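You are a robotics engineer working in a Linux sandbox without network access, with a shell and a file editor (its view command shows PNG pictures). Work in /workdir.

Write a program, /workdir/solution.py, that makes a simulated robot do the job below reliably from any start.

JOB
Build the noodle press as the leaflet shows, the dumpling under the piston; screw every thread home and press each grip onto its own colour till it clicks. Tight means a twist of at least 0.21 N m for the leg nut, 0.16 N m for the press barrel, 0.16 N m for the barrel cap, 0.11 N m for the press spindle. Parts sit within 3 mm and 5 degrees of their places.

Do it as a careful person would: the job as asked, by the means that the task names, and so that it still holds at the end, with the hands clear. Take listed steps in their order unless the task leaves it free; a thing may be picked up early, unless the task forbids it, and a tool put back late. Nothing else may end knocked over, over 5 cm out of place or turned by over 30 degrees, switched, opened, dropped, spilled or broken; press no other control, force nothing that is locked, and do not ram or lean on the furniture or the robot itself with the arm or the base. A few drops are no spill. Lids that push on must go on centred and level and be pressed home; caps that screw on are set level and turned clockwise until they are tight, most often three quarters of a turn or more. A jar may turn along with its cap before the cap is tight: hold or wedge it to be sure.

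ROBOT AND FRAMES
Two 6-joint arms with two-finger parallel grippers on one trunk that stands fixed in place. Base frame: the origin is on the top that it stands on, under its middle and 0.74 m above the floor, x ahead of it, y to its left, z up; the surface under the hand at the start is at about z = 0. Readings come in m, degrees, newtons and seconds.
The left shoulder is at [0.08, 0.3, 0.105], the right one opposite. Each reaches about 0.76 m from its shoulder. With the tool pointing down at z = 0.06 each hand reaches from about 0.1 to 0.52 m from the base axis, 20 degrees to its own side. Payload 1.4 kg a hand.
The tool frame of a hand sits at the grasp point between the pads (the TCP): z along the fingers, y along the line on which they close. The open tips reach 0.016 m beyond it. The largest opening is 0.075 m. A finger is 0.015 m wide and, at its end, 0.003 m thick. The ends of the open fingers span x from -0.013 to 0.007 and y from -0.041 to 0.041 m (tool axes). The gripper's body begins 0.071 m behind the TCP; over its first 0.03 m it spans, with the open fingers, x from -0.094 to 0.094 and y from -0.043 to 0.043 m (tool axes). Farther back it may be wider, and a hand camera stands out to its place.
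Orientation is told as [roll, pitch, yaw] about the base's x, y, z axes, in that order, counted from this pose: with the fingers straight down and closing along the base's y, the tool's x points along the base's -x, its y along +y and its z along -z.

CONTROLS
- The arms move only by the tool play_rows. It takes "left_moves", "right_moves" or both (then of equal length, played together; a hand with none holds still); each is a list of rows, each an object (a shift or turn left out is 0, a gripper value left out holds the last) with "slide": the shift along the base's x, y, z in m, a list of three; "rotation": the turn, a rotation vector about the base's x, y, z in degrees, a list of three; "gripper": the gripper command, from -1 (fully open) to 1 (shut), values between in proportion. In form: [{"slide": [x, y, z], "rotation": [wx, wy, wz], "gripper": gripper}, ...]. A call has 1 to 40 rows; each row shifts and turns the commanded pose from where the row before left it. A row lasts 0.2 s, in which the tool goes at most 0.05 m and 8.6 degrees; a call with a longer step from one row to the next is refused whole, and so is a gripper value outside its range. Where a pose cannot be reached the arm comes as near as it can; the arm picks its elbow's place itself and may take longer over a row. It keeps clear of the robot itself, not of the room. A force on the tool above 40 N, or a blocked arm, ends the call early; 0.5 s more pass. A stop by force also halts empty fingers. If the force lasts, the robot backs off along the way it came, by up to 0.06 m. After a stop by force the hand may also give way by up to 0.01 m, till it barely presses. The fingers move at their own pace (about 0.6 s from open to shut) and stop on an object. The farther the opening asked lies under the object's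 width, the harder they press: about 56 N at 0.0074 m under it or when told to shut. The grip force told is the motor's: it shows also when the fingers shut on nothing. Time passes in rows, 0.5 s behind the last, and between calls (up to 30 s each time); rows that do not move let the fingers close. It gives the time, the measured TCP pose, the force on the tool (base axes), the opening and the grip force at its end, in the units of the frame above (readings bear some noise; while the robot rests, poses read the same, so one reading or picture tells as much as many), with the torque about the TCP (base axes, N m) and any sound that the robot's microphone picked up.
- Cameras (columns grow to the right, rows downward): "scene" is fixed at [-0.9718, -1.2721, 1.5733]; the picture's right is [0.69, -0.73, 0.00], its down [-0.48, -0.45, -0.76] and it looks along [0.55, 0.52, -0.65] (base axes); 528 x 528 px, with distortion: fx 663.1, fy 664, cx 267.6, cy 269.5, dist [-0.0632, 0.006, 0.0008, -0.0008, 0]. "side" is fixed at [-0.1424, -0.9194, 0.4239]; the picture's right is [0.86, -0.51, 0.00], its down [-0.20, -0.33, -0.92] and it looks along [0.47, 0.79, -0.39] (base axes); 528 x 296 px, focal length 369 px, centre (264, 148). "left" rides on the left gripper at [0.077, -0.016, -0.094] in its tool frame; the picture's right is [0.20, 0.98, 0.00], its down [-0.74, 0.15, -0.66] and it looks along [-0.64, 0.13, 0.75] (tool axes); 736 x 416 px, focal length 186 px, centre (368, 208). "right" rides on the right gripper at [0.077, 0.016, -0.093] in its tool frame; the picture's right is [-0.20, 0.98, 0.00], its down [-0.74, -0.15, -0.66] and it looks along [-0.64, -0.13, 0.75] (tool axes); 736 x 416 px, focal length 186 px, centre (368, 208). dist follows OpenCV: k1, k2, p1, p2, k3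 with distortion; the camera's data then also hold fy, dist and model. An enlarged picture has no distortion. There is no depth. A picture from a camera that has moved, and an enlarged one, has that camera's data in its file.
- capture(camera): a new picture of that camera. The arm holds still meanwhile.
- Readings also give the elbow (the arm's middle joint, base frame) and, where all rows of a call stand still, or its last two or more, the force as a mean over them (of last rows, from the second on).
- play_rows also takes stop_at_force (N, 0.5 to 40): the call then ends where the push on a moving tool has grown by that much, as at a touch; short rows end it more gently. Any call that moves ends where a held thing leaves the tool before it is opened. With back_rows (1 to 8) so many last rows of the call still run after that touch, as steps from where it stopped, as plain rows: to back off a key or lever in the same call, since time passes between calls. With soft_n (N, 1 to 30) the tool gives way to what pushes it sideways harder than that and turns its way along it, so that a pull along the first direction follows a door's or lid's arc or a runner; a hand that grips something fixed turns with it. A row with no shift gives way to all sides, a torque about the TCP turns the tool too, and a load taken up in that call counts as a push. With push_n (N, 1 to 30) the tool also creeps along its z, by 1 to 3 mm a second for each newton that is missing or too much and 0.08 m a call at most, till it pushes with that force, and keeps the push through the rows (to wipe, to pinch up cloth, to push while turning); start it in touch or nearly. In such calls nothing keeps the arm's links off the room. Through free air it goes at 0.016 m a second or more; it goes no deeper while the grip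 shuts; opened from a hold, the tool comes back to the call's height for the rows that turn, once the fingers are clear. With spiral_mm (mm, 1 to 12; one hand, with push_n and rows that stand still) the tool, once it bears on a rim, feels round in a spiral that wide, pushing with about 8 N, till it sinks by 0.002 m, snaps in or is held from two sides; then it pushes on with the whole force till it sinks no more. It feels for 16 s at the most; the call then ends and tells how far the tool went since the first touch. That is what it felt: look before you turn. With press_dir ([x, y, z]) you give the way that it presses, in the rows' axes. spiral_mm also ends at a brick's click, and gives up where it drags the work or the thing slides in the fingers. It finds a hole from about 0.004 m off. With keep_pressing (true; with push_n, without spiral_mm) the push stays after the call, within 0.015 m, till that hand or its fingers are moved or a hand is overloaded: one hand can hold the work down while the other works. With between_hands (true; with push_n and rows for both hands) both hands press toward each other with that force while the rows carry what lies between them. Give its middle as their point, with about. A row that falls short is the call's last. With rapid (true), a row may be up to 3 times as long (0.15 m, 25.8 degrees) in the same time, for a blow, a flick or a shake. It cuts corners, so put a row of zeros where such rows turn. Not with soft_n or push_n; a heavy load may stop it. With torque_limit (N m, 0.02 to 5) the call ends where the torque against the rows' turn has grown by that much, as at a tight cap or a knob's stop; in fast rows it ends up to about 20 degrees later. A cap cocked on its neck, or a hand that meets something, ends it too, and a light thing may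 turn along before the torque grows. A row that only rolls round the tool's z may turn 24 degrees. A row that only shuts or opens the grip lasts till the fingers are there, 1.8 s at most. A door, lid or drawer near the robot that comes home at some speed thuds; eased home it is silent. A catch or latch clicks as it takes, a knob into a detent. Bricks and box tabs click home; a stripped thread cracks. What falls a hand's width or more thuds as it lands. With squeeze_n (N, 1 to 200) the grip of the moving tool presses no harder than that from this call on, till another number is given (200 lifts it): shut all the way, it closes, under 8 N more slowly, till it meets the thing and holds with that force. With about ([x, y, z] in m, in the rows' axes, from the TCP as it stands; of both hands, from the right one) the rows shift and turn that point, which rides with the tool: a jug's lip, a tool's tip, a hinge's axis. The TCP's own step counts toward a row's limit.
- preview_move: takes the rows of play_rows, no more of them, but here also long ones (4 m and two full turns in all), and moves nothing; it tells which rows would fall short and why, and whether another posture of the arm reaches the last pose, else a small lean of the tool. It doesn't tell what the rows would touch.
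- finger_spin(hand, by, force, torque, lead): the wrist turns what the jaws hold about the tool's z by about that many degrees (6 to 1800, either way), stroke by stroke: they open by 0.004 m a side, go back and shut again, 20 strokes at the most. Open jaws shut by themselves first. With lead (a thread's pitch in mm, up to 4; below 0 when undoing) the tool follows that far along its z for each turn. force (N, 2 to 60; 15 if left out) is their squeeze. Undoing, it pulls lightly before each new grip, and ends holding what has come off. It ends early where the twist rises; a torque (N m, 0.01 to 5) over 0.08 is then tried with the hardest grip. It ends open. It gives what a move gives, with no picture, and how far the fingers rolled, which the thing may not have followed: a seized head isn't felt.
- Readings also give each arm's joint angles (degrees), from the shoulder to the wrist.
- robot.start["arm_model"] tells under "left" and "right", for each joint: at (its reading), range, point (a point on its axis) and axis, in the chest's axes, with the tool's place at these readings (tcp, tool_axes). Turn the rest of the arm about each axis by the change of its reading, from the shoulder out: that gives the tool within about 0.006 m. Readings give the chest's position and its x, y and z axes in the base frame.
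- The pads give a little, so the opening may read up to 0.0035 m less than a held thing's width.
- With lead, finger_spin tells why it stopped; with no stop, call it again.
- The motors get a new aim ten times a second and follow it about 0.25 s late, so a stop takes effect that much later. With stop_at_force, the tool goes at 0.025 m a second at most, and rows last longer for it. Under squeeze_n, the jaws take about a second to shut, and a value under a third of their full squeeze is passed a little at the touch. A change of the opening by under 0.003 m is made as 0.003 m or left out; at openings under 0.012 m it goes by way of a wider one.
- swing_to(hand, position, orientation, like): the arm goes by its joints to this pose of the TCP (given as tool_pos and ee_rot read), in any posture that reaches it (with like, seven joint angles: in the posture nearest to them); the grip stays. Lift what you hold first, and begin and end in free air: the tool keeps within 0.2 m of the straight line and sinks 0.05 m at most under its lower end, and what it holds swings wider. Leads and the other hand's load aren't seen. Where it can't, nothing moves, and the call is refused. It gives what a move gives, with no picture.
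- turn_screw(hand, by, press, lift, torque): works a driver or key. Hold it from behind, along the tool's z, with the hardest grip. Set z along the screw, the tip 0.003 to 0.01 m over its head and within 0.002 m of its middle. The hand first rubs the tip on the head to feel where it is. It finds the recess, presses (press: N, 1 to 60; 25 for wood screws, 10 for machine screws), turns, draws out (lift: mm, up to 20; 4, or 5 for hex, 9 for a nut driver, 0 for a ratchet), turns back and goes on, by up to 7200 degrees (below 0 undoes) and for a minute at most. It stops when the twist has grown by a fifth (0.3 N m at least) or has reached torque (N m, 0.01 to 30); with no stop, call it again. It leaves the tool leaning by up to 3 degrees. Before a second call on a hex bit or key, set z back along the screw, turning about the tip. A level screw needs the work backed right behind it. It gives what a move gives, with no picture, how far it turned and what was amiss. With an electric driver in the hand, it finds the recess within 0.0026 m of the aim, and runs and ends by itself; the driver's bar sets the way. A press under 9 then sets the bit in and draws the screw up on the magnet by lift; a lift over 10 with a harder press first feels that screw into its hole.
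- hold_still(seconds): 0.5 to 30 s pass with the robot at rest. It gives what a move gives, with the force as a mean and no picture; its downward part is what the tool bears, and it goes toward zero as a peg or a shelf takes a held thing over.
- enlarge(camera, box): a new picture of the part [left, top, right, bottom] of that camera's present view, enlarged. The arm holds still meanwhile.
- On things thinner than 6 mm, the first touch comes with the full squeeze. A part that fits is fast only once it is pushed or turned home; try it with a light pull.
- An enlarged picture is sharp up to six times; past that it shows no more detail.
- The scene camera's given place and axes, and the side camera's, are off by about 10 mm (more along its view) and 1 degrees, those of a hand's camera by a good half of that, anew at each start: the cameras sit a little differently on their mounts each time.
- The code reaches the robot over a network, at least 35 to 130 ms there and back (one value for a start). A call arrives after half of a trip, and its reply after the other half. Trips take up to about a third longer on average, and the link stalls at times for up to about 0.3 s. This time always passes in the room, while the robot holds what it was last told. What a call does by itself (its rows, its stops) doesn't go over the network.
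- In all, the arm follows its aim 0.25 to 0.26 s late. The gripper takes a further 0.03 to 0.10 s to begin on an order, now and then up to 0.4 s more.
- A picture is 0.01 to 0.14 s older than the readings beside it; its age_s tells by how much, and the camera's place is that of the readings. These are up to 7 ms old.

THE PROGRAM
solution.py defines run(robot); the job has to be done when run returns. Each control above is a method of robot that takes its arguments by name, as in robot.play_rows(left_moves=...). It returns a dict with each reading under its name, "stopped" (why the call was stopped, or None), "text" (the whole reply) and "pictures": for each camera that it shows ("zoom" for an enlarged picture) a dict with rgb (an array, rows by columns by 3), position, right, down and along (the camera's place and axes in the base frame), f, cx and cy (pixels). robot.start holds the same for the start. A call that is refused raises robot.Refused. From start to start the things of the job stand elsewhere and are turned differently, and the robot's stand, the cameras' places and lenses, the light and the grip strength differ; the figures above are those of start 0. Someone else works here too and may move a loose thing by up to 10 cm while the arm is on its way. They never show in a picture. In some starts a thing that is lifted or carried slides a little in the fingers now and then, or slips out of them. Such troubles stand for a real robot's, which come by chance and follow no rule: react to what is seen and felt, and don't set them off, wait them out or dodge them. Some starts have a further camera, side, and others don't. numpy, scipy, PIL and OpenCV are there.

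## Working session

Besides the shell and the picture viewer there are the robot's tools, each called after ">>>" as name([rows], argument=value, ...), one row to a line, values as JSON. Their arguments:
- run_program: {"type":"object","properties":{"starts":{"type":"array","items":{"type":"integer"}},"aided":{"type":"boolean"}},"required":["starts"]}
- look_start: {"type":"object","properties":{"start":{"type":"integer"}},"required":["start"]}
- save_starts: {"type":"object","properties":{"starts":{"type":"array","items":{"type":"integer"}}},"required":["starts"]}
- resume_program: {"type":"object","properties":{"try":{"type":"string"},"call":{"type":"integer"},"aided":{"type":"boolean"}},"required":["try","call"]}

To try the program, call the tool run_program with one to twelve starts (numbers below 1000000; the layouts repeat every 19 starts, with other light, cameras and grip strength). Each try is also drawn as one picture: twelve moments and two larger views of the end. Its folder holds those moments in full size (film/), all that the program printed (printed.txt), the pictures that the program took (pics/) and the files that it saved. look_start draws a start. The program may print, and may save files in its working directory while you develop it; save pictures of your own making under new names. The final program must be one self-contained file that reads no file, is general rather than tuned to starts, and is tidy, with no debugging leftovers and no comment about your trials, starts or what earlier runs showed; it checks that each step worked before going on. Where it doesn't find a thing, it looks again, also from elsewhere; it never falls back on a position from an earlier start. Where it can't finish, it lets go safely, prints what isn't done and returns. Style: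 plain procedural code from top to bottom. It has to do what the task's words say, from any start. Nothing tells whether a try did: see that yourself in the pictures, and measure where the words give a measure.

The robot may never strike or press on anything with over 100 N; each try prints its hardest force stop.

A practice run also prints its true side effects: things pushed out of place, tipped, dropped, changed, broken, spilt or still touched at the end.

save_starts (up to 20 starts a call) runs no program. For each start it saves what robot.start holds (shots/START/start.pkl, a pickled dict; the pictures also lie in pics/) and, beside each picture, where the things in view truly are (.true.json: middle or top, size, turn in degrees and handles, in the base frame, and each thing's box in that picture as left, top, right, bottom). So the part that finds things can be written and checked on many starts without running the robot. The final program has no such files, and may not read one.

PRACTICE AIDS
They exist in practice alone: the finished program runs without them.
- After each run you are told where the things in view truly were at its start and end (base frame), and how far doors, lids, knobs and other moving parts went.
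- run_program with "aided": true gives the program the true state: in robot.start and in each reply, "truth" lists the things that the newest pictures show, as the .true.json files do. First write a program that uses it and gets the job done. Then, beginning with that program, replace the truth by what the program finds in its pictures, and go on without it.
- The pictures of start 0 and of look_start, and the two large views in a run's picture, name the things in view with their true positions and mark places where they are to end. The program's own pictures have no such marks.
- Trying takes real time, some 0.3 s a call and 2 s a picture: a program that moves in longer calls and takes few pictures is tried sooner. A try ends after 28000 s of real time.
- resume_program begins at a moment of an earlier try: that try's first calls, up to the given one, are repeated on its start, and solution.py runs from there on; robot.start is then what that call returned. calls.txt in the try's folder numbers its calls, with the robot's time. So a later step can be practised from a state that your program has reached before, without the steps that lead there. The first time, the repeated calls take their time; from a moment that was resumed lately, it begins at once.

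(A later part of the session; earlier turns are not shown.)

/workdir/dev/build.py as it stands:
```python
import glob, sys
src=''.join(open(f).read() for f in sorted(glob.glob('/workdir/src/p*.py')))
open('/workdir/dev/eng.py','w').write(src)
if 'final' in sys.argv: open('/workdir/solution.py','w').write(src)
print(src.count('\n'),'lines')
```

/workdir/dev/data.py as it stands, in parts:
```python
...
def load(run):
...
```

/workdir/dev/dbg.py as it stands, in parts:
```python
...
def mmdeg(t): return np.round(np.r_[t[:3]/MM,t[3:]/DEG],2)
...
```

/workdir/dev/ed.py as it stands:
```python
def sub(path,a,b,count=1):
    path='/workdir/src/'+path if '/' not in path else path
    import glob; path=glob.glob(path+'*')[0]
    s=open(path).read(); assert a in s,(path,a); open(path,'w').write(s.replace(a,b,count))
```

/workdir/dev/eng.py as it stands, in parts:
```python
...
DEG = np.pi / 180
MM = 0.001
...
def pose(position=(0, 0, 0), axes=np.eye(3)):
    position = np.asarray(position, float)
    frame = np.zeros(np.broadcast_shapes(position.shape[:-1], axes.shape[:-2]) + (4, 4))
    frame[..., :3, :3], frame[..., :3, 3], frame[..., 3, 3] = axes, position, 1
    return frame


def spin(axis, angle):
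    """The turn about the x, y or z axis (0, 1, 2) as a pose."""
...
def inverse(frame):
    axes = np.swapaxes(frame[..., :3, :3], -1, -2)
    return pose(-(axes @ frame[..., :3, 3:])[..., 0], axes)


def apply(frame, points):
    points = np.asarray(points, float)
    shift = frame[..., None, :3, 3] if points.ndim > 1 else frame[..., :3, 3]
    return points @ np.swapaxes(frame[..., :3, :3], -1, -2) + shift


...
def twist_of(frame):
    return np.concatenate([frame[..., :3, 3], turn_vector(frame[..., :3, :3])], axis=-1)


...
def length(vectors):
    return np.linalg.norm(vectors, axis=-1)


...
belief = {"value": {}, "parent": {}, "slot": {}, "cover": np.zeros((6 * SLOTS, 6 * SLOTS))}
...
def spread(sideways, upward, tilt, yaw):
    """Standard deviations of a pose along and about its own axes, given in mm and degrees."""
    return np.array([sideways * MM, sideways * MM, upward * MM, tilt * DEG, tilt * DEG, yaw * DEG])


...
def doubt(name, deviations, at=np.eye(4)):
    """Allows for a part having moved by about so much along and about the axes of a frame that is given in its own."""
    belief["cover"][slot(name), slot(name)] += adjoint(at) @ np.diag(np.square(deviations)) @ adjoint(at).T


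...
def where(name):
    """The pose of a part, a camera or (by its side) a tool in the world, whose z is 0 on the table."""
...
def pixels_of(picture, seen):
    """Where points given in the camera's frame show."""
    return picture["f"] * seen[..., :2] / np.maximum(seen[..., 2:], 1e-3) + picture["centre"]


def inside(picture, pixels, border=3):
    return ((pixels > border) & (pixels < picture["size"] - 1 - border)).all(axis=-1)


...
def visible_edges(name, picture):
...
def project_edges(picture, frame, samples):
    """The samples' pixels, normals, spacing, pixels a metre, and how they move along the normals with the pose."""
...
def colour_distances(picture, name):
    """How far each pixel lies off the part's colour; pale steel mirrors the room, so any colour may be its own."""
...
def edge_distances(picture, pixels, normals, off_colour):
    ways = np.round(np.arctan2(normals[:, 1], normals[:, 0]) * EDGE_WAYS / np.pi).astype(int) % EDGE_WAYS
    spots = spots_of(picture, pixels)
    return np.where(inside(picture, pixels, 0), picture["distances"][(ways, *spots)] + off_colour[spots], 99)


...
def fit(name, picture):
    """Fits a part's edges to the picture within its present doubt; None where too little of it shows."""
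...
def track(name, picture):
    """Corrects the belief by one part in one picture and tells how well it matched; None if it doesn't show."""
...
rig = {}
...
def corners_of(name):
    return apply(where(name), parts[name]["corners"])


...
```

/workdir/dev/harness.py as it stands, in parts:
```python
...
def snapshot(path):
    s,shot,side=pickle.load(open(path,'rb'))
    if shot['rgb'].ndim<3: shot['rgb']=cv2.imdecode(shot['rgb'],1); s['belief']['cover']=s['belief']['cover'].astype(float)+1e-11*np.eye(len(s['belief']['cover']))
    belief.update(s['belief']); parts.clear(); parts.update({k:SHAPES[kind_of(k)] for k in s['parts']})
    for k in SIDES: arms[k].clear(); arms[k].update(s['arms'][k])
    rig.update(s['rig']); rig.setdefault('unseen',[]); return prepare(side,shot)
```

```bash
cd /workdir && sed -n 140,500p src/p7_handling.py
```

```text
    turned_grasps = likenesses(name)[None] @ grasps[:, None]
    picks = pick_poses(name, where(name) @ turned_grasps)
    places = place_poses(goals[None] @ grasps[:, None], goals[None], rise, sweep)
    best = {"cost": np.inf}
    for side in sides:
        pick_costs, place_costs = 0.5 * path_cost(side, picks), path_cost(side, places)
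        pick_costs += rig["unrest"] * (chance.random(pick_costs.shape[1]) + chance.random())
        bounds = pick_costs.min(axis=1) + place_costs.min(axis=1) + dislikes
        for number in np.argsort(bounds):
            if not bounds[number] < best["cost"] - 0.3:
                break
            gap, ways = open_gap(widths[number]), np.argsort(place_costs[number])[:12]
            pick_costs[number] += crowding(side, picks[:3, number], gap)
            if pick_costs[number].min() == np.inf:
                continue
            cramped = crowding(side, places[:, number, ways], release_gap(name, widths[number]), [name])
            place_cost = (place_costs[number, ways] + cramped).min()
            costs = pick_costs[number] + place_cost + dislikes[number]
            for way in np.argsort(costs):
                if costs[way] < best["cost"] and permitted(side, picks[2::-1, number, way], gap + 4 * MM):
                    best = {"side": side, "grasp": turned_grasps[number, way], "width": widths[number], "gap": gap,
                            "cost": costs[way], "placing": place_cost + dislikes[number]}
    return best if best["cost"] < np.inf else None


def crooked_grasps(side, name, straight, gap):
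    """Bends these grasps a little, round by round, to find room for the hand; tells the best with what they are worth."""
    limits = np.array([5 * MM, 0, 2 * MM, 28 * DEG, 4 * DEG, 28 * DEG])
    skews = chance.uniform(-1, 1, (len(straight), 6))
    for _ in range(3):
        grasps = straight @ pose(PAD) @ nudge(skews * limits) @ pose(-PAD)
        paths = pick_poses(name, where(name) @ grasps)[:3]
        kept = np.flatnonzero(path_cost(side, paths) < np.inf)[:800]
        if not len(kept):
            return
        room = clearance(side, joints_for(side, paths[:, kept]), gap, skip=[OTHER[side]]).min(axis=0)
        worth = np.minimum(room / MM, 2.5) - 0.7 * length(skews[kept]) ** 2
        yield worth.max(), grasps[kept[worth.argmax()]]
        chosen = np.repeat(kept[np.argsort(-worth)[:20]], 20)
        straight, skews = straight[chosen], np.clip(skews[chosen] + 0.25 * chance.normal(size=(len(chosen), 6)), -1, 1)


def plan_rescue(name):
    """Any grasp at all that gets hold of an awkwardly lying part."""
    grasps, widths, _ = grasps_all_round(name) if kind_of(name) in GIRTHS else grasps_of(GRASPS[kind_of(name)])
    plans = []
    for side in SIDES:
        for width in np.unique(widths):
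            straight = chance.choice(likenesses(name), 12000) @ chance.choice(grasps[widths == width], 12000)
            gap = min(width + chance.uniform(6, 12) * MM, WIDEST)
            plans += [{"side": side, "grasp": grasp, "width": width, "gap": gap, "cost": chance.random() * rig["unrest"] - worth,
                       "crooked": True} for worth, grasp in crooked_grasps(side, name, straight, gap) if worth > -4]
    for plan in sorted(plans, key=lambda one: one["cost"]):
        if permitted(plan["side"], pick_poses(name, where(name) @ plan["grasp"])[2::-1], plan["gap"] + 4 * MM):
            return plan
    raise Trouble("no grasp was found")


def settle(side, tool, near=0.5 * MM):
    """Brings the tool to a true pose close by, making up for the joints' friction."""
    for _ in range(3):
        miss = twist_of(inverse(where(side)) @ tool)
        if length(miss[:3]) < near and length(miss[3:]) < near / 0.08:
            return
        play(side, joints_for(side, tool), 0.5)


def inspect(side, *names, around=None):
    """Fits the named parts, and others that show, in a close-up; tells how well the named ones matched."""
    picture = close_up(side, np.vstack([corners_of(name) for name in names]) if around is None else around, 1.5)
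    matches = track_all(picture, dict.fromkeys(names)) if picture else {}
    return [matches.get(name) or 0.0 for name in names]


def fresh_view(first, name):
    """Takes the first arm's camera, or else the other's, to a fresh view of the part; tells which, if any."""
    points = apply(where(name), np.vstack(parts[name]["edges"])[::3, :3])
    steep = (68, 90) if belief["parent"][name] == "barrel" and name != "cap" else (25, 85)
    nearest = 0.11 + max(rig["floor"] - middle_of(name)[2], 0)
    for side, farthest in ((first, nearest + 0.11), (first, nearest + 0.2), (OTHER[first], nearest + 0.2)):
        park(OTHER[side])
        choices = np.vstack([viewpoints(side, middle_of(name), (nearest, farthest), steep) for _ in range(2)])
        choices = choices[np.argsort(length(choices - arms[side]["joints"]))[:50]]
        eyes = (true_chain(side, choices)[:, 6] @ belief["value"][side + " camera"])[:, :3, 3]
        shown = np.array([np.mean(~hidden_by_parts(eye, points)) for eye in eyes])
        for index in np.argsort(-shown / (1 + 0.15 * length(choices - arms[side]["joints"])))[:3]:
            if travel(side, choices[index]):
                return side
    return None


def look_from_elsewhere(side, name):
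    """Tells how well the part matches in a fresh view."""
    side = fresh_view(side, name)
    return inspect(side, belief["parent"][name] or name, name, around=corners_of(name))[1] if side else 0.0


def confirm(side, name):
    """Makes sure that a part which the hand has let go of shows where it is believed to be."""
    if inspect(side, belief["parent"][name] or name, name, around=corners_of(name))[1] > SEEN:
        return
    withdraw(side)
    for slack in (1, 3):
        doubt(name, slack * spread(1, 1, 1.5, 2))
        if look_from_elsewhere(side, name) > SEEN:
            return
    lose(name)
    raise Trouble("it is not where it was put")


def wrong_way_round(side, name):
    """Whether a close-up shows that the part lies the other way round; the belief then follows."""
    picture = close_up(side, corners_of(name), 1.9) if name != "dumpling" else None
    if picture is None:
        return False
    scores = []
    for _ in range(2):
        result = fit_loosely(name, picture, spread(2.5, 2.5, 2, 2)) or {"match": 0, "extent": 0}
        edges = result["extent"] * max(result["match"] - 0.35, 0)
        scores.append(pin_colours(picture, where(name)) if name == "spindle" else edges)
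        turn_round(name)
    if scores[1] < (scores[0] + 0.35 if name == "spindle" else 1.07 * scores[0] + 1):
        return False
    turn_round(name)
    loosen(name, spread(2.5, 2.5, 2, 2))
    track(name, picture)
    return True


def grip_part(side, name, plan):
    """Shuts the hand on the part; on the dumpling so lightly that it keeps no dent."""
    squeeze, squash, slack = (4.5, 6, 6) if name == "dumpling" else (200, 1.5, 4)
    set_gap(side, 0, squeeze_n=squeeze)
    if name == "dumpling":
        order("hold_still", seconds=0.5)
    if abs(arms[side]["gap"] - plan["width"] + squash * MM) > slack * MM:
        doubt(name, spread(3, 1, 1, 3))
        raise Trouble("the fingers did not close on it")
    doubt(name, np.array([0.5 * MM, 2 * MM, 0.5 * MM, 1.5 * DEG, 1 * DEG, 2 * DEG]), plan["grasp"] @ pose(PAD))
    rig["last rest"][name] = belief["parent"][name], belief["value"][name]
    attach(name, side)
    least_gap = max(0.35 * plan["width"], min(arms[side]["gap"] - 4.5 * MM, 0.75 * arms[side]["gap"]))
    arms[side].update({"held width": plan["width"], "least gap": least_gap, "knocks": 0})


def note_squared(side, name, grasp):
    """Takes in that the pads have centred the part between them, and have squared it up if its sides are flat."""
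    flat = (0.25 if kind_of(name) == "leg" else 1.5) * DEG
    if name not in ("dish", "dumpling"):
        constrain(name, side, inverse(grasp), np.array([0.1, 0.3 * MM, 0.1, flat, 1, flat]), grasp @ pose(PAD))


def play_in_hand(name):
    """By how many mm a part may slide along itself in the hand and still look much the same."""
    return 2.5 if kind_of(name) == "leg" else 0.25


def shows_in_hand(side, name, match):
    """Whether the part shows in the hand; after a poor match it is looked for where it may have slid or swung to."""
    for _ in range(2):
        if match > SEEN - 0.1:
            return True
        loosen(name, np.array([8 * MM, 1 * MM, 8 * MM, 2 * DEG, 25 * DEG, 2 * DEG]))
        match = inspect(side, name)[0]
    return match > SEEN


def check_held(side, name, match):
    if not shows_in_hand(side, name, match):
        raise Trouble("it does not show in the hand")


def approach(name, plan):
    """Brings the open hand before the part and makes sure that the part is still there."""
    side, grasp = plan["side"], plan["grasp"]
    back = back_off_distance(name, grasp)
    park(OTHER[side])
    set_gap(side, plan["gap"], squeeze_n=200)
    while back > 0.02 and strain(side, drawn_back(where(name) @ grasp, back)) == np.inf:
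        back -= 0.005
    if not travel(side, joints_for(side, drawn_back(where(name) @ grasp, back))):
        raise Trouble("the way to it is blocked")
    look_round(side, LOOSE_PARTS)
    if name in parts and inspect(side, name)[0] < 0.4:
        lose(name)
    if name not in parts or length(miss_of(side, drawn_back(where(name) @ grasp, back))[:3]) > 0.02:
        raise Trouble("it is no longer where it was")
    if (name in rig["last seen"] or "grip" in name) and wrong_way_round(side, name):
        raise Trouble("it lies the other way round")
    path = pick_poses(name, where(name) @ grasp)[2::-1]
    room = clearance(side, joints_for(side, path), plan["gap"], skip=[name, OTHER[side]]).min()
    if room < (-5 if "crooked" in plan else -1.5) * MM:
        raise Trouble("something is in the hand's way")
    if not permitted(side, path, plan["gap"]):
        raise Trouble("the hand would come too near the robot's body")
    settle(side, drawn_back(where(name) @ grasp, back), 1.5 * MM)


def holds_fast(side):
    """Pulls lightly, and tells whether the held part has caught in its thread."""
    heights = []
    for _ in range(3):
        slide_to(side, raised(2.5 * MM) @ where(side), 0.1, touch=True)
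        heights.append(where(side)[2, 3])
    if heights[-1] - heights[0] > 3 * MM:
        return False
    slide_to(side, raised(-1 * MM) @ where(side), 0.1, touch=True)
    return True


def comes_free(side, name):
    """Whether the part that has just been gripped can be lifted; the hand lets go of one that is fast in its thread."""
    holder, rest = rig["last rest"][name]
    if kind_of(name) not in ("nut", "cap", "spindle") or holder not in rig["done"] or not holds_fast(side):
        return True
    let_go(side, name, holder)
    believe(name, raised(rest[2, 3]) @ spin(2, heading(rest)), spread(0.3, 2, 0.3, 3), holder)
    return False


def take(name, plan):
    """Picks the part up as planned."""
    side, grasp, lift = plan["side"], plan["grasp"], lift_of(name)
    approach(name, plan)
    if slide_to(side, drawn_back(where(name) @ grasp, 0.008), 0.4) or length(arms[side]["force"]) > 18:
        raise Trouble("the hand met something")
    inspect(side, name)
    slide_to(side, where(name) @ grasp, 0.2)
    settle(side, where(name) @ grasp, 0.8 * MM)
    grip_part(side, name, plan)
    if not comes_free(side, name):
        raise Trouble("it is fast in its thread already")
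    inspect(side, name)
    lifted = raised(lift) @ where(side)
    upward = "crooked" not in plan and permitted(side, lifted[None], arms[side]["gap"])
    slide_to(side, lifted if upward else raised(3 * MM) @ drawn_back(where(side), 0.045), 0.3)
    if "crooked" in plan:
        loosen(name, spread(2, 2, 10, 10))
    else:
        doubt(name, spread(0.3, play_in_hand(name), 0.7, 0.7))
        note_squared(side, name, grasp)
    check_held(side, name, inspect(side, name)[0])


def reachable_goals(side, name, goals, rise, sweep=0.0):
    """The numbers of the goals to which the held part can be taken, the handiest first."""
    places = place_poses(tool_for(name, goals), goals, rise, sweep)
    costs = path_cost(side, places) + screening(side, places) + rig["unrest"] * chance.random(len(goals))
    ways = np.argsort(costs)[:24]
    room = clearance(side, joints_for(side, places[:, ways]), arms[side]["gap"] + 0.006).min(axis=0)
    costs = np.where(room > -1.5 * MM, costs[ways] + np.exp(-room.clip(-0.01) / (1.5 * MM)), np.inf)
    return ways[np.argsort(costs)[:np.isfinite(costs).sum()]]


def hover(side, name, goals, rise, sweep=0.0):
    """Carries the held part to that height over the best of the goals and tells which."""
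    for way in reachable_goals(side, name, goals, rise, sweep)[:3]:
        if travel(side, joints_for(side, raised(rise) @ tool_for(name, goals[way]))):
            doubt(name, spread(0.2, play_in_hand(name), 0.5, 0.5))
            return way
    raise Trouble("its place can't be reached with this grasp")


def tool_for(name, frame):
    """The tool's pose that puts the held part at this one."""
    return frame @ inverse(belief["value"][name])


def miss_of(name, frame):
    """What the part lacks of being at this pose, along and about the pose's axes."""
    return twist_of(inverse(frame) @ where(name))


def let_go(side, name, holder):
    """Opens the hand; the part stays with the holder, or on the table."""
    attach(name, holder)
    set_gap(side, release_gap(name, arms[side]["held width"]))


def draw_back(side, back=0.04):
    """Takes the hand back along its fingers, and on till it has room."""
    while back > 0.005 and strain(side, drawn_back(where(side), back)) == np.inf:
        back -= 0.005
    slide_to(side, drawn_back(where(side), back), 0.5)
    get_clear(side)


def lower(side, name, frame):
    """Lowers the held part till it is at that pose or sits on something, or till the camera is about to."""
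    for _ in range(12):
        above = (where(name) - frame)[2, 3]
        step = min(above + 1.2 * MM, 4.5 * MM)
        if height_over_table(where(side), CAMERA_BALLS) < step - 2 * MM:
            return
        slide_to(side, raised(-step) @ where(side), 0.1, touch=True)
        if above < 3.3 * MM or above - (where(name) - frame)[2, 3] < 0.3 * step:
            return


def withdraw(side):
    """Takes a hand away from whatever it is near."""
    if held_by(side):
        for _ in range(4):
            if room_at(side, arms[side]["joints"][None])[0] < 4 * MM:
                slide_to(side, raised(0.015) @ where(side), 0.3)
        get_clear(side)
    elif room_at(side, arms[side]["joints"][None])[0] < 0.7 * TRAVEL_ROOM or arms[side]["grip"] > 2:
        set_gap(side, min(arms[side]["gap"] + 0.012, WIDEST))
        draw_back(side)


def free_places(name, sides):
    """Bare places for the part, no nearer to the table's ends than things have stood; the handiest for these arms first."""
    cells = np.stack(np.meshgrid(np.arange(0.06, 0.44, 0.02), np.arange(*rig["table span"], 0.02), 0), axis=-1).reshape(-1, 3)
    room = np.min([distance_to(model, apply(inverse(where(other)), cells + 0.005 * UP))
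                   for other, model in parts.items() if other != name], axis=0)
    room = np.minimum(room, length(cells - where("base")[:3, 3]) - 0.125) - parts[name]["radius"]
    on_mat = (length(cells[:, None] - rig["mat"]) < parts[name]["radius"] + 0.012).sum(axis=1) > 2
    reaches = np.array([length((cells - ROOT[side])[:, :2]) for side in sides])
    costs = np.square(np.maximum(reaches - 0.26, 0.2 - reaches).clip(0) / 0.12).sum(axis=0) + 2 * np.exp(-room / 0.025)
    costs += chance.uniform(0, 0.3, len(cells))
    usable = np.flatnonzero((room > 0.015) & ~on_mat)
    return cells[usable[np.argsort(costs[usable])]]


def come_to_rest(name, frame):
    """The pose in which a part comes to lie that is let go on the table at this one."""
    rests = spin(0, np.array(TIPS[kind_of(name)]) * DEG)[:, None] @ likenesses(name)
    top = max(rests[..., 2, :3].reshape(-1, 3) @ frame[:3, :3].T, key=lambda direction: direction[2])
    rocked = Rotation.align_vectors(UP, top)[0].as_matrix() @ frame[:3, :3]
    return pose(apply(frame, parts[name]["middle"]) * [1, 1, 0]) @ on_table(name, pose(axes=rocked))


def set_down(side, name, frames):
    """Sets the held part down on the table at the best of these poses."""
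    if not len(reachable_goals(side, name, frames, 0.02)):
        frames = raised(5 * MM) @ frames
    frame = frames[hover(side, name, frames, 0.02)]
    inspect(side, name)
    slide_to(side, tool_for(name, raised(5 * MM) @ frame), 0.3)
    lower(side, name, frame)
    let_go(side, name, None)
    draw_back(side)
    believe(name, come_to_rest(name, where(name)), FIXED)
    loosen(name, spread(2.5, 0.3, 0.3, 3))
    confirm(side, name)


def put_aside(side, name):
    """Sets the held part down on a bare place: in a way that it can rest if the hand allows that, else as it is held."""
    places = pose(free_places(name, [side])[:24:4])[:, None]
    rests = np.concatenate([frame @ likenesses(name) for _, frame in resting_poses(name, True)])
    as_held = spin(2, np.arange(0, 360, 15) * DEG) @ on_table(name, pose(axes=where(name)[:3, :3]))
    for poses, height in ((rests, 0), (rests, 6), (as_held, 0), (as_held, 6), (rests, 20), (as_held, 20), (as_held, 50)):
        frames = (raised(height * MM) @ places @ poses).reshape(-1, 4, 4)
        if len(reachable_goals(side, name, frames, 0.02)):
            break
    set_down(side, name, frames)
```

```bash
cd /workdir && cat src/p9_screwing.py; sed -n 1,185p src/p3_belief.py | grep -A3 "^def " | grep -v "^--" | grep "def \|\"\"\""
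```

```text
# ---------------------------------------------------------------- screwing

THREADS = {  # the pitch in mm, and the grasps for turning
    "nut": (1.25, [((0, 0), (12,), 27, (0,), 0, 0)]),
    "barrel": (2, [((0, 0), (36,), 55, (0,), 0, 0)]),
    "cap": (2, [((0, 0), (3,), 62, (0,), 0, 0)]),
    "spindle": (4, [((x, 0), (55.5,), 16.5, (0, 180), tilt, abs(tilt) / 45 + abs(x) / 40)
                    for x in (0, -17, 17) for tilt in (-42, -32, -22, -12, 0, 12, 22, 32, 42)]),
}
TIGHT = 0.5  # N m: more than any of the threads needs, by more than the joints' friction adds to the reading
STROKE_STEP = 5 * DEG
NIP = 3 * DEG
OVER_DUMPLING = 0.046


def pitch_of(name):
    """How far the part sinks as it is turned by one radian."""
    return THREADS[kind_of(name)][0] * MM / (2 * np.pi)


def sweeps_of(free):
    """How far clockwise a stroke can go from each step of a full turn, given at which steps the hand is free."""
    sweeps, count = np.zeros(free.shape), free.shape[-1]
    for index in range(2 * count - 1, -1, -1):
        sweeps[..., index % count] = free[..., index % count] * (sweeps[..., (index + 1) % count] + STROKE_STEP)
    return sweeps - STROKE_STEP


def joints_round(side, name, grasps, rise=0.0):
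    frames = where(name) @ raised(rise) @ spin(2, -np.arange(0, 2 * np.pi, STROKE_STEP))
    return joints_for(side, frames @ grasps[..., None, :, :])


def free_sweeps(side, name, grasp, gap):
    joints = joints_round(side, name, grasp)
    return sweeps_of((joint_room(joints) > 4 * DEG) & (clearance(side, joints, gap, skip=[name, OTHER[side]]) > 0))


def plan_stroke(side, name, rise=0.0):
    """The grasp, in the part's frame, from which the hand can turn the part farthest, and could lift it by the rise."""
    grasps, widths, dislikes = grasps_of(THREADS[kind_of(name)][1])
    starts = slice(1 if parts[name]["repeats"] else None)
    if name == "spindle":
        balls = moved_balls(grasps, np.vstack([hand_balls(widths[0] + more) for more in (5 * MM, OPENING)]))
        rooms = distance_to(parts[name], balls[..., :3].reshape(-1, 3)).reshape(len(grasps), -1) - balls[..., 3]
        dislikes = dislikes + 9 * (rooms.min(axis=1) < 0.4 * MM)
    reached, lifted = (joint_room(joints_round(side, name, grasps, height)) > 4 * DEG for height in (0.0, rise))
    bounds = (sweeps_of(reached) * lifted)[:, starts].max(axis=1) - 0.3 * dislikes
    best = {"worth": -np.inf}
    for number in np.argsort(-bounds)[:12]:
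        if bounds[number] > best["worth"]:
            sweeps = (free_sweeps(side, name, grasps[number], open_gap(widths[number])) * lifted[number])[starts]
            plan = {"grasp": spin(2, -sweeps.argmax() * STROKE_STEP) @ grasps[number], "width": widths[number],
                    "sweep": sweeps.max(), "worth": sweeps.max() - 0.3 * dislikes[number]}
            best = max(best, plan, key=lambda one: one["worth"])
    return best


def turning_pace(grasp):
    """A tilted hand takes the whole arm round with it, and would stray from the part's axis in a hurry."""
    return np.interp(180 - lean(grasp) / DEG, (15, 25, 45), (2.4, 1.3, 0.7))


def wind(side, name, angle, pace, lead=0.0, **options):
    """Turns the part on clockwise, the motors being ahead by the lead; tells how far it went and what stopped it."""
    frame, tool, joints = where(name), where(side), arms[side]["joints"]
    angles = lead + np.linspace(0, angle, 3 + int(abs(angle) / STROKE_STEP))[1:]
    tools = frame @ raised(-angles * pitch_of(name)) @ spin(2, -angles) @ inverse(frame) @ tool
    stopped = play(side, joints_for(side, tools), pace, touch=True, **options)
    if arms[side]["gap"] < 10 * MM:
        lose(name)
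        raise Trouble("the fingers did not close on it")
    rough = (joints - arms[side]["joints"])[[0, 5]].sum()
    done = rough - heading(spin(2, rough) @ where(side) @ inverse(tool))
    if belief["parent"][name] != side:
        belief["value"][name] = belief["value"][name] @ raised(-done * pitch_of(name)) @ spin(2, -done)
        doubt(name, spread(0.05, 0.3, 0.1, 4))
    return done, stopped


def swing_back(side, name, plan):
    """Opens the hand and takes it to the stroke's start: round the part if that way is free."""
    here, gap, start = inverse(where(name)) @ where(side), open_gap(plan["width"]), where(name) @ plan["grasp"]
    sense = np.sign(plan["sweep"])
    angle = sense * ((sense * heading(plan["grasp"] @ inverse(here)) + 60 * DEG) % (2 * np.pi) - 60 * DEG)
    shares = np.linspace(0, 1, 3 + int(abs(angle) / STROKE_STEP))[1:]
    joints = joints_for(side, where(name) @ spin(2, shares * angle) @ between(here, spin(2, -angle) @ plan["grasp"], shares))
    smooth = np.abs(np.diff(joints, axis=0)).max() < 25 * DEG
    near = length(apply(here, PAD) - apply(plan["grasp"], PAD)) < 0.03
    if smooth and near and clearance(side, joints, gap)[len(joints) // 8:].min() > -0.5 * MM:
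        tilting = abs(lean(here) - lean(plan["grasp"])) > 10 * DEG
        stopped = play(side, joints, 0.7 if tilting else turning_pace(plan["grasp"]), gap=gap, squeeze_n=200)
    else:
        set_gap(side, max(gap, arms[side]["gap"]), squeeze_n=200)
        get_clear(side)
        set_gap(side, gap)
        stopped = not come_to(side, start)
    miss = miss_of(side, start)
    if not stopped and (abs(miss[2]) > 1.5 * MM or length(miss[:2]) > 3 * MM):
        settle(side, start, 1.5 * MM)
    if stopped or length(miss_of(side, start)[:3]) > 7 * MM:
        raise Trouble("the hand could not get round it")


def twist_on(side, name):
    """The torque with which the hand turns the part clockwise about its own axis."""
    return (arms[side]["torque"] + np.cross((where(side) - where(name))[:3, 3], arms[side]["force"]))[2]


def tighten(side, name, sweep, twist=TIGHT):
    """Turns the seated part on in small steps, with the hardest grip; tells whether the twist was reached."""
    set_gap(side, 0, squeeze_n=200)
    lead = 0.0
    for _ in range(min(round(sweep / NIP), 20)):
        done, stopped = wind(side, name, NIP, 0.3, lead)
        lead += NIP - done
        if stopped or twist_on(side, name) > twist:
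            return not stopped
    return False


def note_coaxial(name, holder, seat):
    """Takes in that the part is on its seat's axis, at whatever height and turn."""
    here = inverse(where(holder) @ seat) @ where(name)
    constrain(name, holder, seat @ raised(here[2, 3]) @ spin(2, heading(here)), spread(0.3, 100, 0.5, 100))


def height_in_thread(side, name, holder, seat):
    """Looks at the part and tells how far it is above its seat."""
    confirm(side, name)
    miss = miss_of(name, where(holder) @ seat)
    if length(miss[:2]) > 2.5 * MM or lean(inverse(where(holder) @ seat) @ where(name)) > 4 * DEG:
        raise Trouble("it does not sit in its thread")
    note_coaxial(name, holder, seat)
    return miss[2]


def screw_home(side, name, holder, seat):
    """Turns a part that sits in its thread, stroke by stroke, till it is seated and tight."""
    if plan_stroke(OTHER[side], name)["worth"] > 1.3 * max(plan_stroke(side, name)["worth"], 0) + 15 * DEG:
        withdraw(side)
        side = OTHER[side]
    park(OTHER[side])
    travel_left = ENTRIES[kind_of(name)][1] * MM / pitch_of(name) + 4 * np.pi
    stopped = None
    for stroke in range(60):
        if stroke % 2 == 0 or stopped or name == "spindle":
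            height = height_in_thread(side, name, holder, seat)
        plan = plan_stroke(side, name)
        if plan["worth"] < 5 * DEG or travel_left < 0:
            break
        swing_back(side, name, plan)
        if stopped and height < 2.5 * MM:
            if tighten(side, name, plan["sweep"]):
                withdraw(side)
                return
            stopped, travel_left = None, travel_left - np.pi
            continue
        squeeze = np.clip(0.54 / plan["width"], 9, 20)
        gently = name == "spindle" and height < plan["sweep"] * pitch_of(name) + 0.9 * MM
        pace = 0.6 if gently else turning_pace(plan["grasp"])
        done, stopped = wind(side, name, plan["sweep"], pace, gap=0, squeeze_n=squeeze, torque_limit=0.13)
        travel_left -= max(done, np.pi / 3)
        if stopped:
            doubt("base", spread(2, 0, 0, 2) * (name == "spindle"))
            set_gap(side, open_gap(plan["width"]), squeeze_n=200)
    raise Trouble("it did not come tight")


def screw_off(name, holder, seat):
    """Turns the barrel out of its thread and lifts it over the dumpling; tells the arm.

    It may sink back once it is free, so the last of the way is counted and not judged by its height.
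    """
    side = max(SIDES, key=lambda one: plan_stroke(one, name, OVER_DUMPLING)["worth"])
    park(OTHER[side])
    for _ in range(25):
        plan = plan_stroke(side, name, OVER_DUMPLING)
        if plan["worth"] < 5 * DEG:
            break
        plan.update({"grasp": spin(2, -plan["sweep"]) @ plan["grasp"], "sweep": -plan["sweep"]})
        swing_back(side, name, plan)
        height = height_in_thread(side, name, holder, seat)
        if rig["unscrewed"] > 4.3 * MM:
            height = max(height, rig["unscrewed"])
        done, _ = wind(side, name, plan["sweep"], 0.7, gap=0, squeeze_n=200, torque_limit=0.2 if height > 1.2 * MM else 2)
        rig["unscrewed"] = height - done * pitch_of(name)
        if rig["unscrewed"] > 6.8 * MM:
            grip_part(side, name, plan)
            slide_to(side, raised(OVER_DUMPLING - 5 * MM) @ where(side), 0.15)
            doubt(name, spread(0.5, 1.5, 1, 1))
            check_held(side, name, inspect(side, name)[0])
            return side
    raise Trouble("it does not come off")
def spread(sideways, upward, tilt, yaw):
    """Standard deviations of a pose along and about its own axes, given in mm and degrees."""
def slot(name):
def believe(name, value, deviations, parent=None):
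    """Sets a pose, or six numbers, afresh."""
def doubt(name, deviations, at=np.eye(4)):
    """Allows for a part having moved by about so much along and about the axes of a frame that is given in its own."""
def loosen(name, deviations):
    """The same along the axes of what holds the part: in a hand it swings about the pads, on the table about its middle."""
def turn_round(name):
    """Swaps the two ends of a part, or of the spindle's bar."""
def doubt_arm(side):
    """Forgets an arm's calibration, but for its wrist's offsets as a first guess."""
def note_joints(side, joints):
    """The part of the arm's error that no model explains is renewed as the arm moves."""
def error_terms(side, joints):
def joint_errors(side, joints):
def true_chain(side, joints):
    """Where the links and the tool truly are when the joints read so."""
def joints_for(side, tool, roughly=False):
    """The joint readings at which the tool is truly at these poses; NaN where they are far out of reach."""
def where(name):
    """The pose of a part, a camera or (by its side) a tool in the world, whose z is 0 on the table."""
def sensitivity(name):
    """How that pose moves in the world with each number of the belief."""
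def relative_sensitivity(name, reference):
def deviations_of(name, reference=None):
def absorb(rows, root, found, left_over):
    """Takes in that a pose, whose spread was root @ root.T, is at root @ found with a spread left over."""
def constrain(name, reference, wanted, deviations, at=np.eye(4)):
    """Takes in that a part has this pose in the reference's frame, give or take deviations at a frame of the part."""
def attach(name, parent):
    """From now on the part moves with this parent."""
def kind_of(name):
def shape_of(name):
def add_part(name, frame, deviations, parent=None):
def middle_of(name):
def arm_balls(side, joints, gap, links=(0, 1, 2, 3)):
```

```bash
cd /workdir && cp -r src dev/src_bak_106 && PYTHONPATH=dev:$PYTHONPATH python - <<'E'
from ed import sub
sub('p6','''def likely_rests(name, picture, spots):''','''def edges_met(picture, frame, samples, shifts, off_colour, near):
    """What length of a part's edge samples lies near edges of the picture, for each shift of its pose, and their whole length."""
    camera, samples = where(picture["side"] + " camera"), samples[::1 + len(samples) // 80]
    _, normals, spacing, scale, _ = project_edges(picture, inverse(camera) @ pose(shifts.mean(axis=0)) @ frame, samples)
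    pixels = pixels_of(picture, apply(inverse(camera), apply(frame, samples[:, :3]) + shifts[:, None]))
    return 1 / (1 + (edge_distances(picture, pixels, normals, off_colour) / scale / near) ** 2) @ spacing, spacing.sum()


def likely_rests(name, picture, spots):''')
sub('p6','''        samples = samples[::1 + len(samples) // 80]
        _, normals, spacing, scale, _ = project_edges(picture, seen, samples)
        pixels = pixels_of(picture, apply(inverse(camera), apply(rest, samples[:, :3]) + spots[:, None]))
        misses = edge_distances(strange, pixels, normals, off_colour) / scale / (1.2 * MM + 0.02 * model["radius"])
        scores = 1 / (1 + misses**2) @ spacing / spacing.sum()
        guesses.append((scores.max(), pose(spots[scores.argmax()]) @ rest))
    return sorted(guesses, key=lambda guess: -guess[0])[:4]
''','''        met, whole = edges_met(strange, rest, samples, spots, off_colour, 1.2 * MM + 0.02 * model["radius"])
        guesses.append((met.max() / whole, pose(spots[met.argmax()]) @ rest))
    return sorted(guesses, key=lambda guess: -guess[0])[:4]


def likely_stand(picture):
    """The base's pose, round the believed one, at which the press as far as it is built accounts for most of its edges."""
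    steps, start, guesses = np.arange(-0.07, 0.07, 0.003), belief["value"]["base"], []
    shifts = np.stack(np.meshgrid(steps, steps, 0), axis=-1).reshape(-1, 3)
    off_colours = {name: colour_distances(picture, name) for name in ("base", *rig["done"])}
    for yaw in np.arange(-55, 60, 5) * DEG:
        belief["value"]["base"] = start @ spin(2, yaw)
        met, whole = zip(*(edges_met(picture, where(name), visible_edges(name, picture)[0], shifts, off_colour, 2.5 * MM)
                           for name, off_colour in off_colours.items()))
        guesses.append((sum(met).max() / (sum(whole) + 1), pose(shifts[sum(met).argmax()]) @ where("base")))
    belief["value"]["base"] = start
    return max(guesses, key=lambda guess: guess[0])
''')
E
python dev/build.py
cat > dev/presstest.py <<'E'
import sys,glob,time
from harness import *
rng=np.random.default_rng(0)
files=sorted(glob.glob('/workdir/runs/106_*/s*.pkl')); rng.shuffle(files)
n=0
for f in files:
    s,shot,side=pickle.load(open(f,'rb'))
    if shot['f']>400 or 'base' not in s['parts']: continue
    pic=snapshot(f)
    r=fit('base',pic)
    if not r or r['match']<.65 or r['extent']<400: continue
    px=pixels_of(pic,apply(inverse(where(side+' camera')),corners_of('base')))
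    if inside(pic,px).mean()<.9: continue
    true=belief['value']['base']; a=rng.uniform(0,6.3); d=rng.uniform(.01,.06); y=rng.uniform(-45,45)
    belief['value']['base']=true@pose([d*np.cos(a),d*np.sin(a),0])@spin(2,y*DEG)
    t=time.time(); out=[]
    for k in range(2):
        sc,fr=likely_stand(pic); belief['value']['base']=fr; out.append('%.2f %s'%(sc,mmdeg(twist_of(inverse(true)@fr))[[0,1,5]].round(0)))
    doubt('base',spread(4,0,0,4)); m=track('base',pic)
    print(f[-22:],'f%.0f'%pic['f'],len(rig['done']),'ext %.0f'%r['extent'],'d %.0f y %.0f'%(d/MM,y),out,'%.2f'%m,mmdeg(twist_of(inverse(true)@where('base')))[[0,1,5]].round(1),'%.1fs'%(time.time()-t))
    n+=1
    if n>=int(sys.argv[1]): break
E
PYTHONPATH=dev:$PYTHONPATH timeout 500 python dev/presstest.py 30
```

```text
2877 lines
106_start146/s1220.pkl f310 13 ext 1556 d 17 y -38 ['0.82 [-0. -1. -3.]', '0.83 [-1.  1. -3.]'] 0.74 [-0.5  0.   0.2] 15.0s
106_start142/s0108.pkl f186 0 ext 1211 d 26 y -45 ['0.89 [1. 1. 0.]', '0.79 [-1. -1.  0.]'] 0.95 [0.1 0.1 0.1] 1.8s
106_start134/s0548.pkl f240 7 ext 795 d 29 y 34 ['0.82 [-0. -0. -1.]', '0.83 [ 0.  2. -1.]'] 0.73 [0.  3.2 0.8] 9.2s
106_start141/s0132.pkl f186 0 ext 1024 d 43 y 6 ['0.85 [0. 0. 1.]', '0.79 [-0.  1.  1.]'] 0.92 [0.3 0.  0.1] 2.1s
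106_start145/s0101.pkl f186 0 ext 921 d 33 y -12 ['0.77 [-0. -1. -2.]', '0.76 [ 0.  1. -2.]'] 0.91 [0.  0.1 0. ] 2.0s
106_start135/s0620.pkl f335 8 ext 1547 d 14 y -40 ['0.88 [-1.  0. -0.]', '0.88 [ 1.  1. -0.]'] 0.79 [-0.4 -0.2  0.4] 12.8s
106_start145/s0186.pkl f240 2 ext 1762 d 14 y -31 ['0.90 [-0.  0. -1.]', '0.84 [-2.  0. -1.]'] 0.82 [ 0.4 -0.1 -0. ] 5.0s
106_start147/s0093.pkl f186 0 ext 1132 d 29 y -24 ['0.87 [0. 0. 1.]', '0.84 [-1.  0.  1.]'] 0.97 [ 0. -0. -0.] 1.6s
106_start145/s0138.pkl f332 0 ext 1868 d 12 y 44 ['0.83 [ 2. -2. -1.]', '0.84 [ 2.  0. -1.]'] 0.80 [ 0. -0. -0.] 1.7s
106_start146/s0975.pkl f186 8 ext 1146 d 12 y 11 ['0.82 [-1. -4. -4.]', '0.78 [1. 1. 1.]'] 0.70 [0.9 0.3 0.2] 11.1s
106_start142/s0159.pkl f186 0 ext 1261 d 29 y 21 ['0.81 [-0. -1.  1.]', '0.81 [-1.  0.  1.]'] 0.86 [-0.   0.1 -0.1] 1.3s
106_start146/s0743.pkl f186 5 ext 683 d 30 y -11 ['0.74 [ 0.  1. -1.]', '0.77 [-1. -0. -1.]'] 0.82 [-0.1 -0.   0.1] 6.0s
106_start135/s0330.pkl f271 4 ext 1026 d 22 y -29 ['0.74 [0. 1. 1.]', '0.85 [-1. -0.  1.]'] 0.83 [0.1 0.1 0.1] 4.8s
106_start144/s0103.pkl f186 0 ext 902 d 44 y -44 ['0.80 [-1. -0.  1.]', '0.74 [-2.  0.  1.]'] 0.91 [-0.2  0.2  0. ] 1.3s
106_start146/s0072.pkl f186 0 ext 939 d 50 y -15 ['0.71 [-0. -0. -0.]', '0.75 [-1. -1. -0.]'] 0.87 [-0.9 -1.4  0.1] 1.2s
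106_start135/s0148.pkl f186 0 ext 1379 d 13 y 5 ['0.78 [ 1. -1. -0.]', '0.84 [ 0. -0. -0.]'] 0.88 [ 0.2 -0.1 -0.1] 1.4s
106_start135/s0096.pkl f186 0 ext 1107 d 20 y -5 ['0.72 [-0.  2.  0.]', '0.81 [ 1. -1.  0.]'] 0.93 [ 0.   0.2 -0.4] 1.3s
106_start142/s0088.pkl f186 0 ext 1489 d 16 y -4 ['0.77 [-2. -1.  1.]', '0.85 [ 1. -0.  1.]'] 0.94 [-0.1  0.   0. ] 1.9s
106_start145/s0146.pkl f386 0 ext 2239 d 45 y -12 ['0.72 [ 0. -1. -2.]', '0.87 [ 3. -0. -2.]'] 0.83 [ 0. -0.  0.] 2.1s
106_start144/s0703.pkl f186 10 ext 1039 d 50 y -21 ['0.71 [ 1.  1. -1.]', '0.73 [-0.  1. -1.]'] 0.82 [ 0.1  0.2 -0.2] 11.3s
106_start146/s0097.pkl f186 0 ext 1263 d 58 y 34 ['0.78 [-1.  0. -1.]', '0.80 [ 1. -1. -1.]'] 0.91 [ 0. -0. -0.] 1.3s
106_start142/s0123.pkl f186 0 ext 1999 d 34 y -42 ['0.82 [-1. -1. -2.]', '0.80 [-2.  0. -2.]'] 0.93 [-0.2 -0.2 -0. ] 1.3s
106_start144/s0110.pkl f186 0 ext 1247 d 50 y 42 ['0.76 [-1.  1.  2.]', '0.76 [-1. -1.  2.]'] 0.88 [-0.1  0.1  0. ] 1.9s
106_start141/s1166.pkl f186 12 ext 544 d 51 y -15 ['0.64 [ 1. -1.  0.]', '0.72 [-3.  1.  0.]'] 0.82 [-5.8  0.1 -4.2] 11.2s
106_start146/s0871.pkl f186 7 ext 833 d 55 y -22 ['0.69 [-9.  2. -2.]', '0.73 [-7.  1. -2.]'] 0.73 [-2.8  1.   0.5] 9.9s
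106_start142/s0119.pkl f186 0 ext 1350 d 12 y -35 ['0.82 [-1. -0.  0.]', '0.82 [1. 0. 0.]'] 0.94 [-0.   0.1  0. ] 1.6s
106_start146/s1530.pkl f281 15 ext 1509 d 46 y 38 ['0.85 [ 1. -2. -2.]', '0.84 [ 0.  0. -2.]'] 0.74 [ 0.9 -0.9  0.9] 17.1s
106_start141/s0304.pkl f266 4 ext 927 d 59 y -5 ['0.76 [ 1.  1. -0.]', '0.85 [-1. -0. -0.]'] 0.87 [-0.   0.1  0. ] 7.4s
106_start135/s0140.pkl f186 0 ext 608 d 39 y 17 ['0.64 [-0. -0.  2.]', '0.75 [-1.  1.  2.]'] 0.84 [ 0.1 -0.   0.1] 1.9s
106_start141/s0127.pkl f186 0 ext 1155 d 40 y 37 ['0.71 [1. 1. 2.]', '0.80 [-0. -1.  2.]'] 0.86 [-0.2 -0.1  0. ] 2.0s
```

```bash
cd /workdir && for s in 141 142; do echo == $s; grep -n "FAKE DRAG" runs/106_start$s/trace.txt | tail -1; n=$(grep -n "FAKE DRAG" runs/106_start$s/trace.txt | tail -1 | cut -d: -f1); sed -n "$n,\$p" runs/106_start$s/trace.txt | cut -c1-190 | head -30; done
```

```text
== 141
453:green grip: FAKE DRAG 47 mm 33 deg
green grip: FAKE DRAG 47 mm 33 deg
   [1546 t2566] looked from elsewhere base 0.07 []
   [1548] stopped in row 7 (left hand): the force on the tool passed its limit at 46 N (the readings are from after the stop); the commanded pose is now the measured one
green grip: the hand met something
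   [1550 t2576] looked from elsewhere base 0.29 [([0.182, -0.01], -13.0, 0, 0.0)]
   [1553 t2587] looked from elsewhere base 0.44 [([0.182, -0.01], -13.0, 0, 0.0)]
   [1555 t2591] looked from elsewhere base 0.49 [([0.182, -0.01], -13.0, 0, 0.0)]
   [1604] stopped in row 5 (right hand): the arm was blocked (hand on something outside); the commanded pose is now the measured one
green grip: the hand met something
   [1633] stopped in row 4 (right hand): the arm was blocked (hand on something outside); the commanded pose is now the measured one
green grip: the hand met something
   [1662] stopped in row 4 (right hand): the arm was blocked (hand on something outside); the commanded pose is now the measured one
green grip: the hand met something
   [1689] stopped in row 4 (right hand): the arm was blocked (hand on something outside); the commanded pose is now the measured one
green grip: the hand met something
   [1718] stopped in row 4 (right hand): the arm was blocked (hand on something outside); the commanded pose is now the measured one
green grip: the hand met something
[1718 t2880] FAILED green grip  []
== [1718] green grip  sim 2880 real 3439 (waiting 3049)
Not done: green grip
== [1723] end  sim 2888 real 3447 (waiting 3057)
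== 142
374:red grip: FAKE DRAG 49 mm -25 deg
red grip: FAKE DRAG 49 mm -25 deg
   [1348 t2352] looked from elsewhere base 0.08 []
   [1353] stopped in row 7 (right hand): the force on the tool passed its limit at 72 N (the readings are from after the stop); the commanded pose is now the measured one
red grip: the hand met something
   [1355] stopped in row 4 (right hand): the force on the tool passed its limit at 50 N (the readings are from after the stop); the commanded pose is now the measured one
red grip: the hand met something
   [1357] stopped in row 7 (right hand): the force on the tool passed its limit at 47 N (the readings are from after the stop); the commanded pose is now the measured one
red grip: the hand met something
   [1358] stopped in row 4 (right hand): the force on the tool passed its limit at 60 N (the readings are from after the stop); the commanded pose is now the measured one
red grip: the hand met something
   [1359] stopped in row 6 (right hand): the force on the tool passed its limit at 51 N (the readings are from after the stop); the commanded pose is now the measured one
red grip: the hand met something
   [1360] stopped in row 4 (right hand): the force on the tool passed its limit at 53 N (the readings are from after the stop); the commanded pose is now the measured one
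red grip: the hand met something
[1360 t2382] FAILED red grip  [([0.15, -0.676], -155.0, 90, 0.0)]
== [1360] red grip  sim 2382 real 3177 (waiting 2812)
[1360 t2382] take green grip right cost 1.41 placing 0.27 tilt 68 [ 0.482 -0.492  0.01 ]
   [1366 t2393] way round green grip 0.87
   [1366 t2393] way round green grip 0.70
   [1378 t2413] fit [-1.  -0.1 30.5 -0.4  0. ] [-13.9  19.5  33.4  -4.5   1.8] F[ 0 -1  2] T0.07 g20.2 []
   [1379 t2413] way round spindle 0.53
   [1379 t2413] way round spindle 0.51
   [1386 t2425] lowered [-0.4  0.1 -0.8  0.4 -0.5] F[ 3 -1  2] T-0.02 g20.2 []
   [1386 t2425] entered [-0.4  0.1  3.2  0.4 -0.5] F[ 3 -1  2] T-0.02 g20.2
   [1387] heard: thud
   [1391 t2430] looked from elsewhere green grip 0.00 []
   [1393 t2434] looked from elsewhere green grip 0.11 []
green grip: it is not where it was put
   [1397 t2440] looked from elsewhere base 0.15 []
   [1400] stopped in row 3 (right hand): the force on the tool passed its limit at 52 N (the readings are from after the stop); the commanded pose is now the measured one
```

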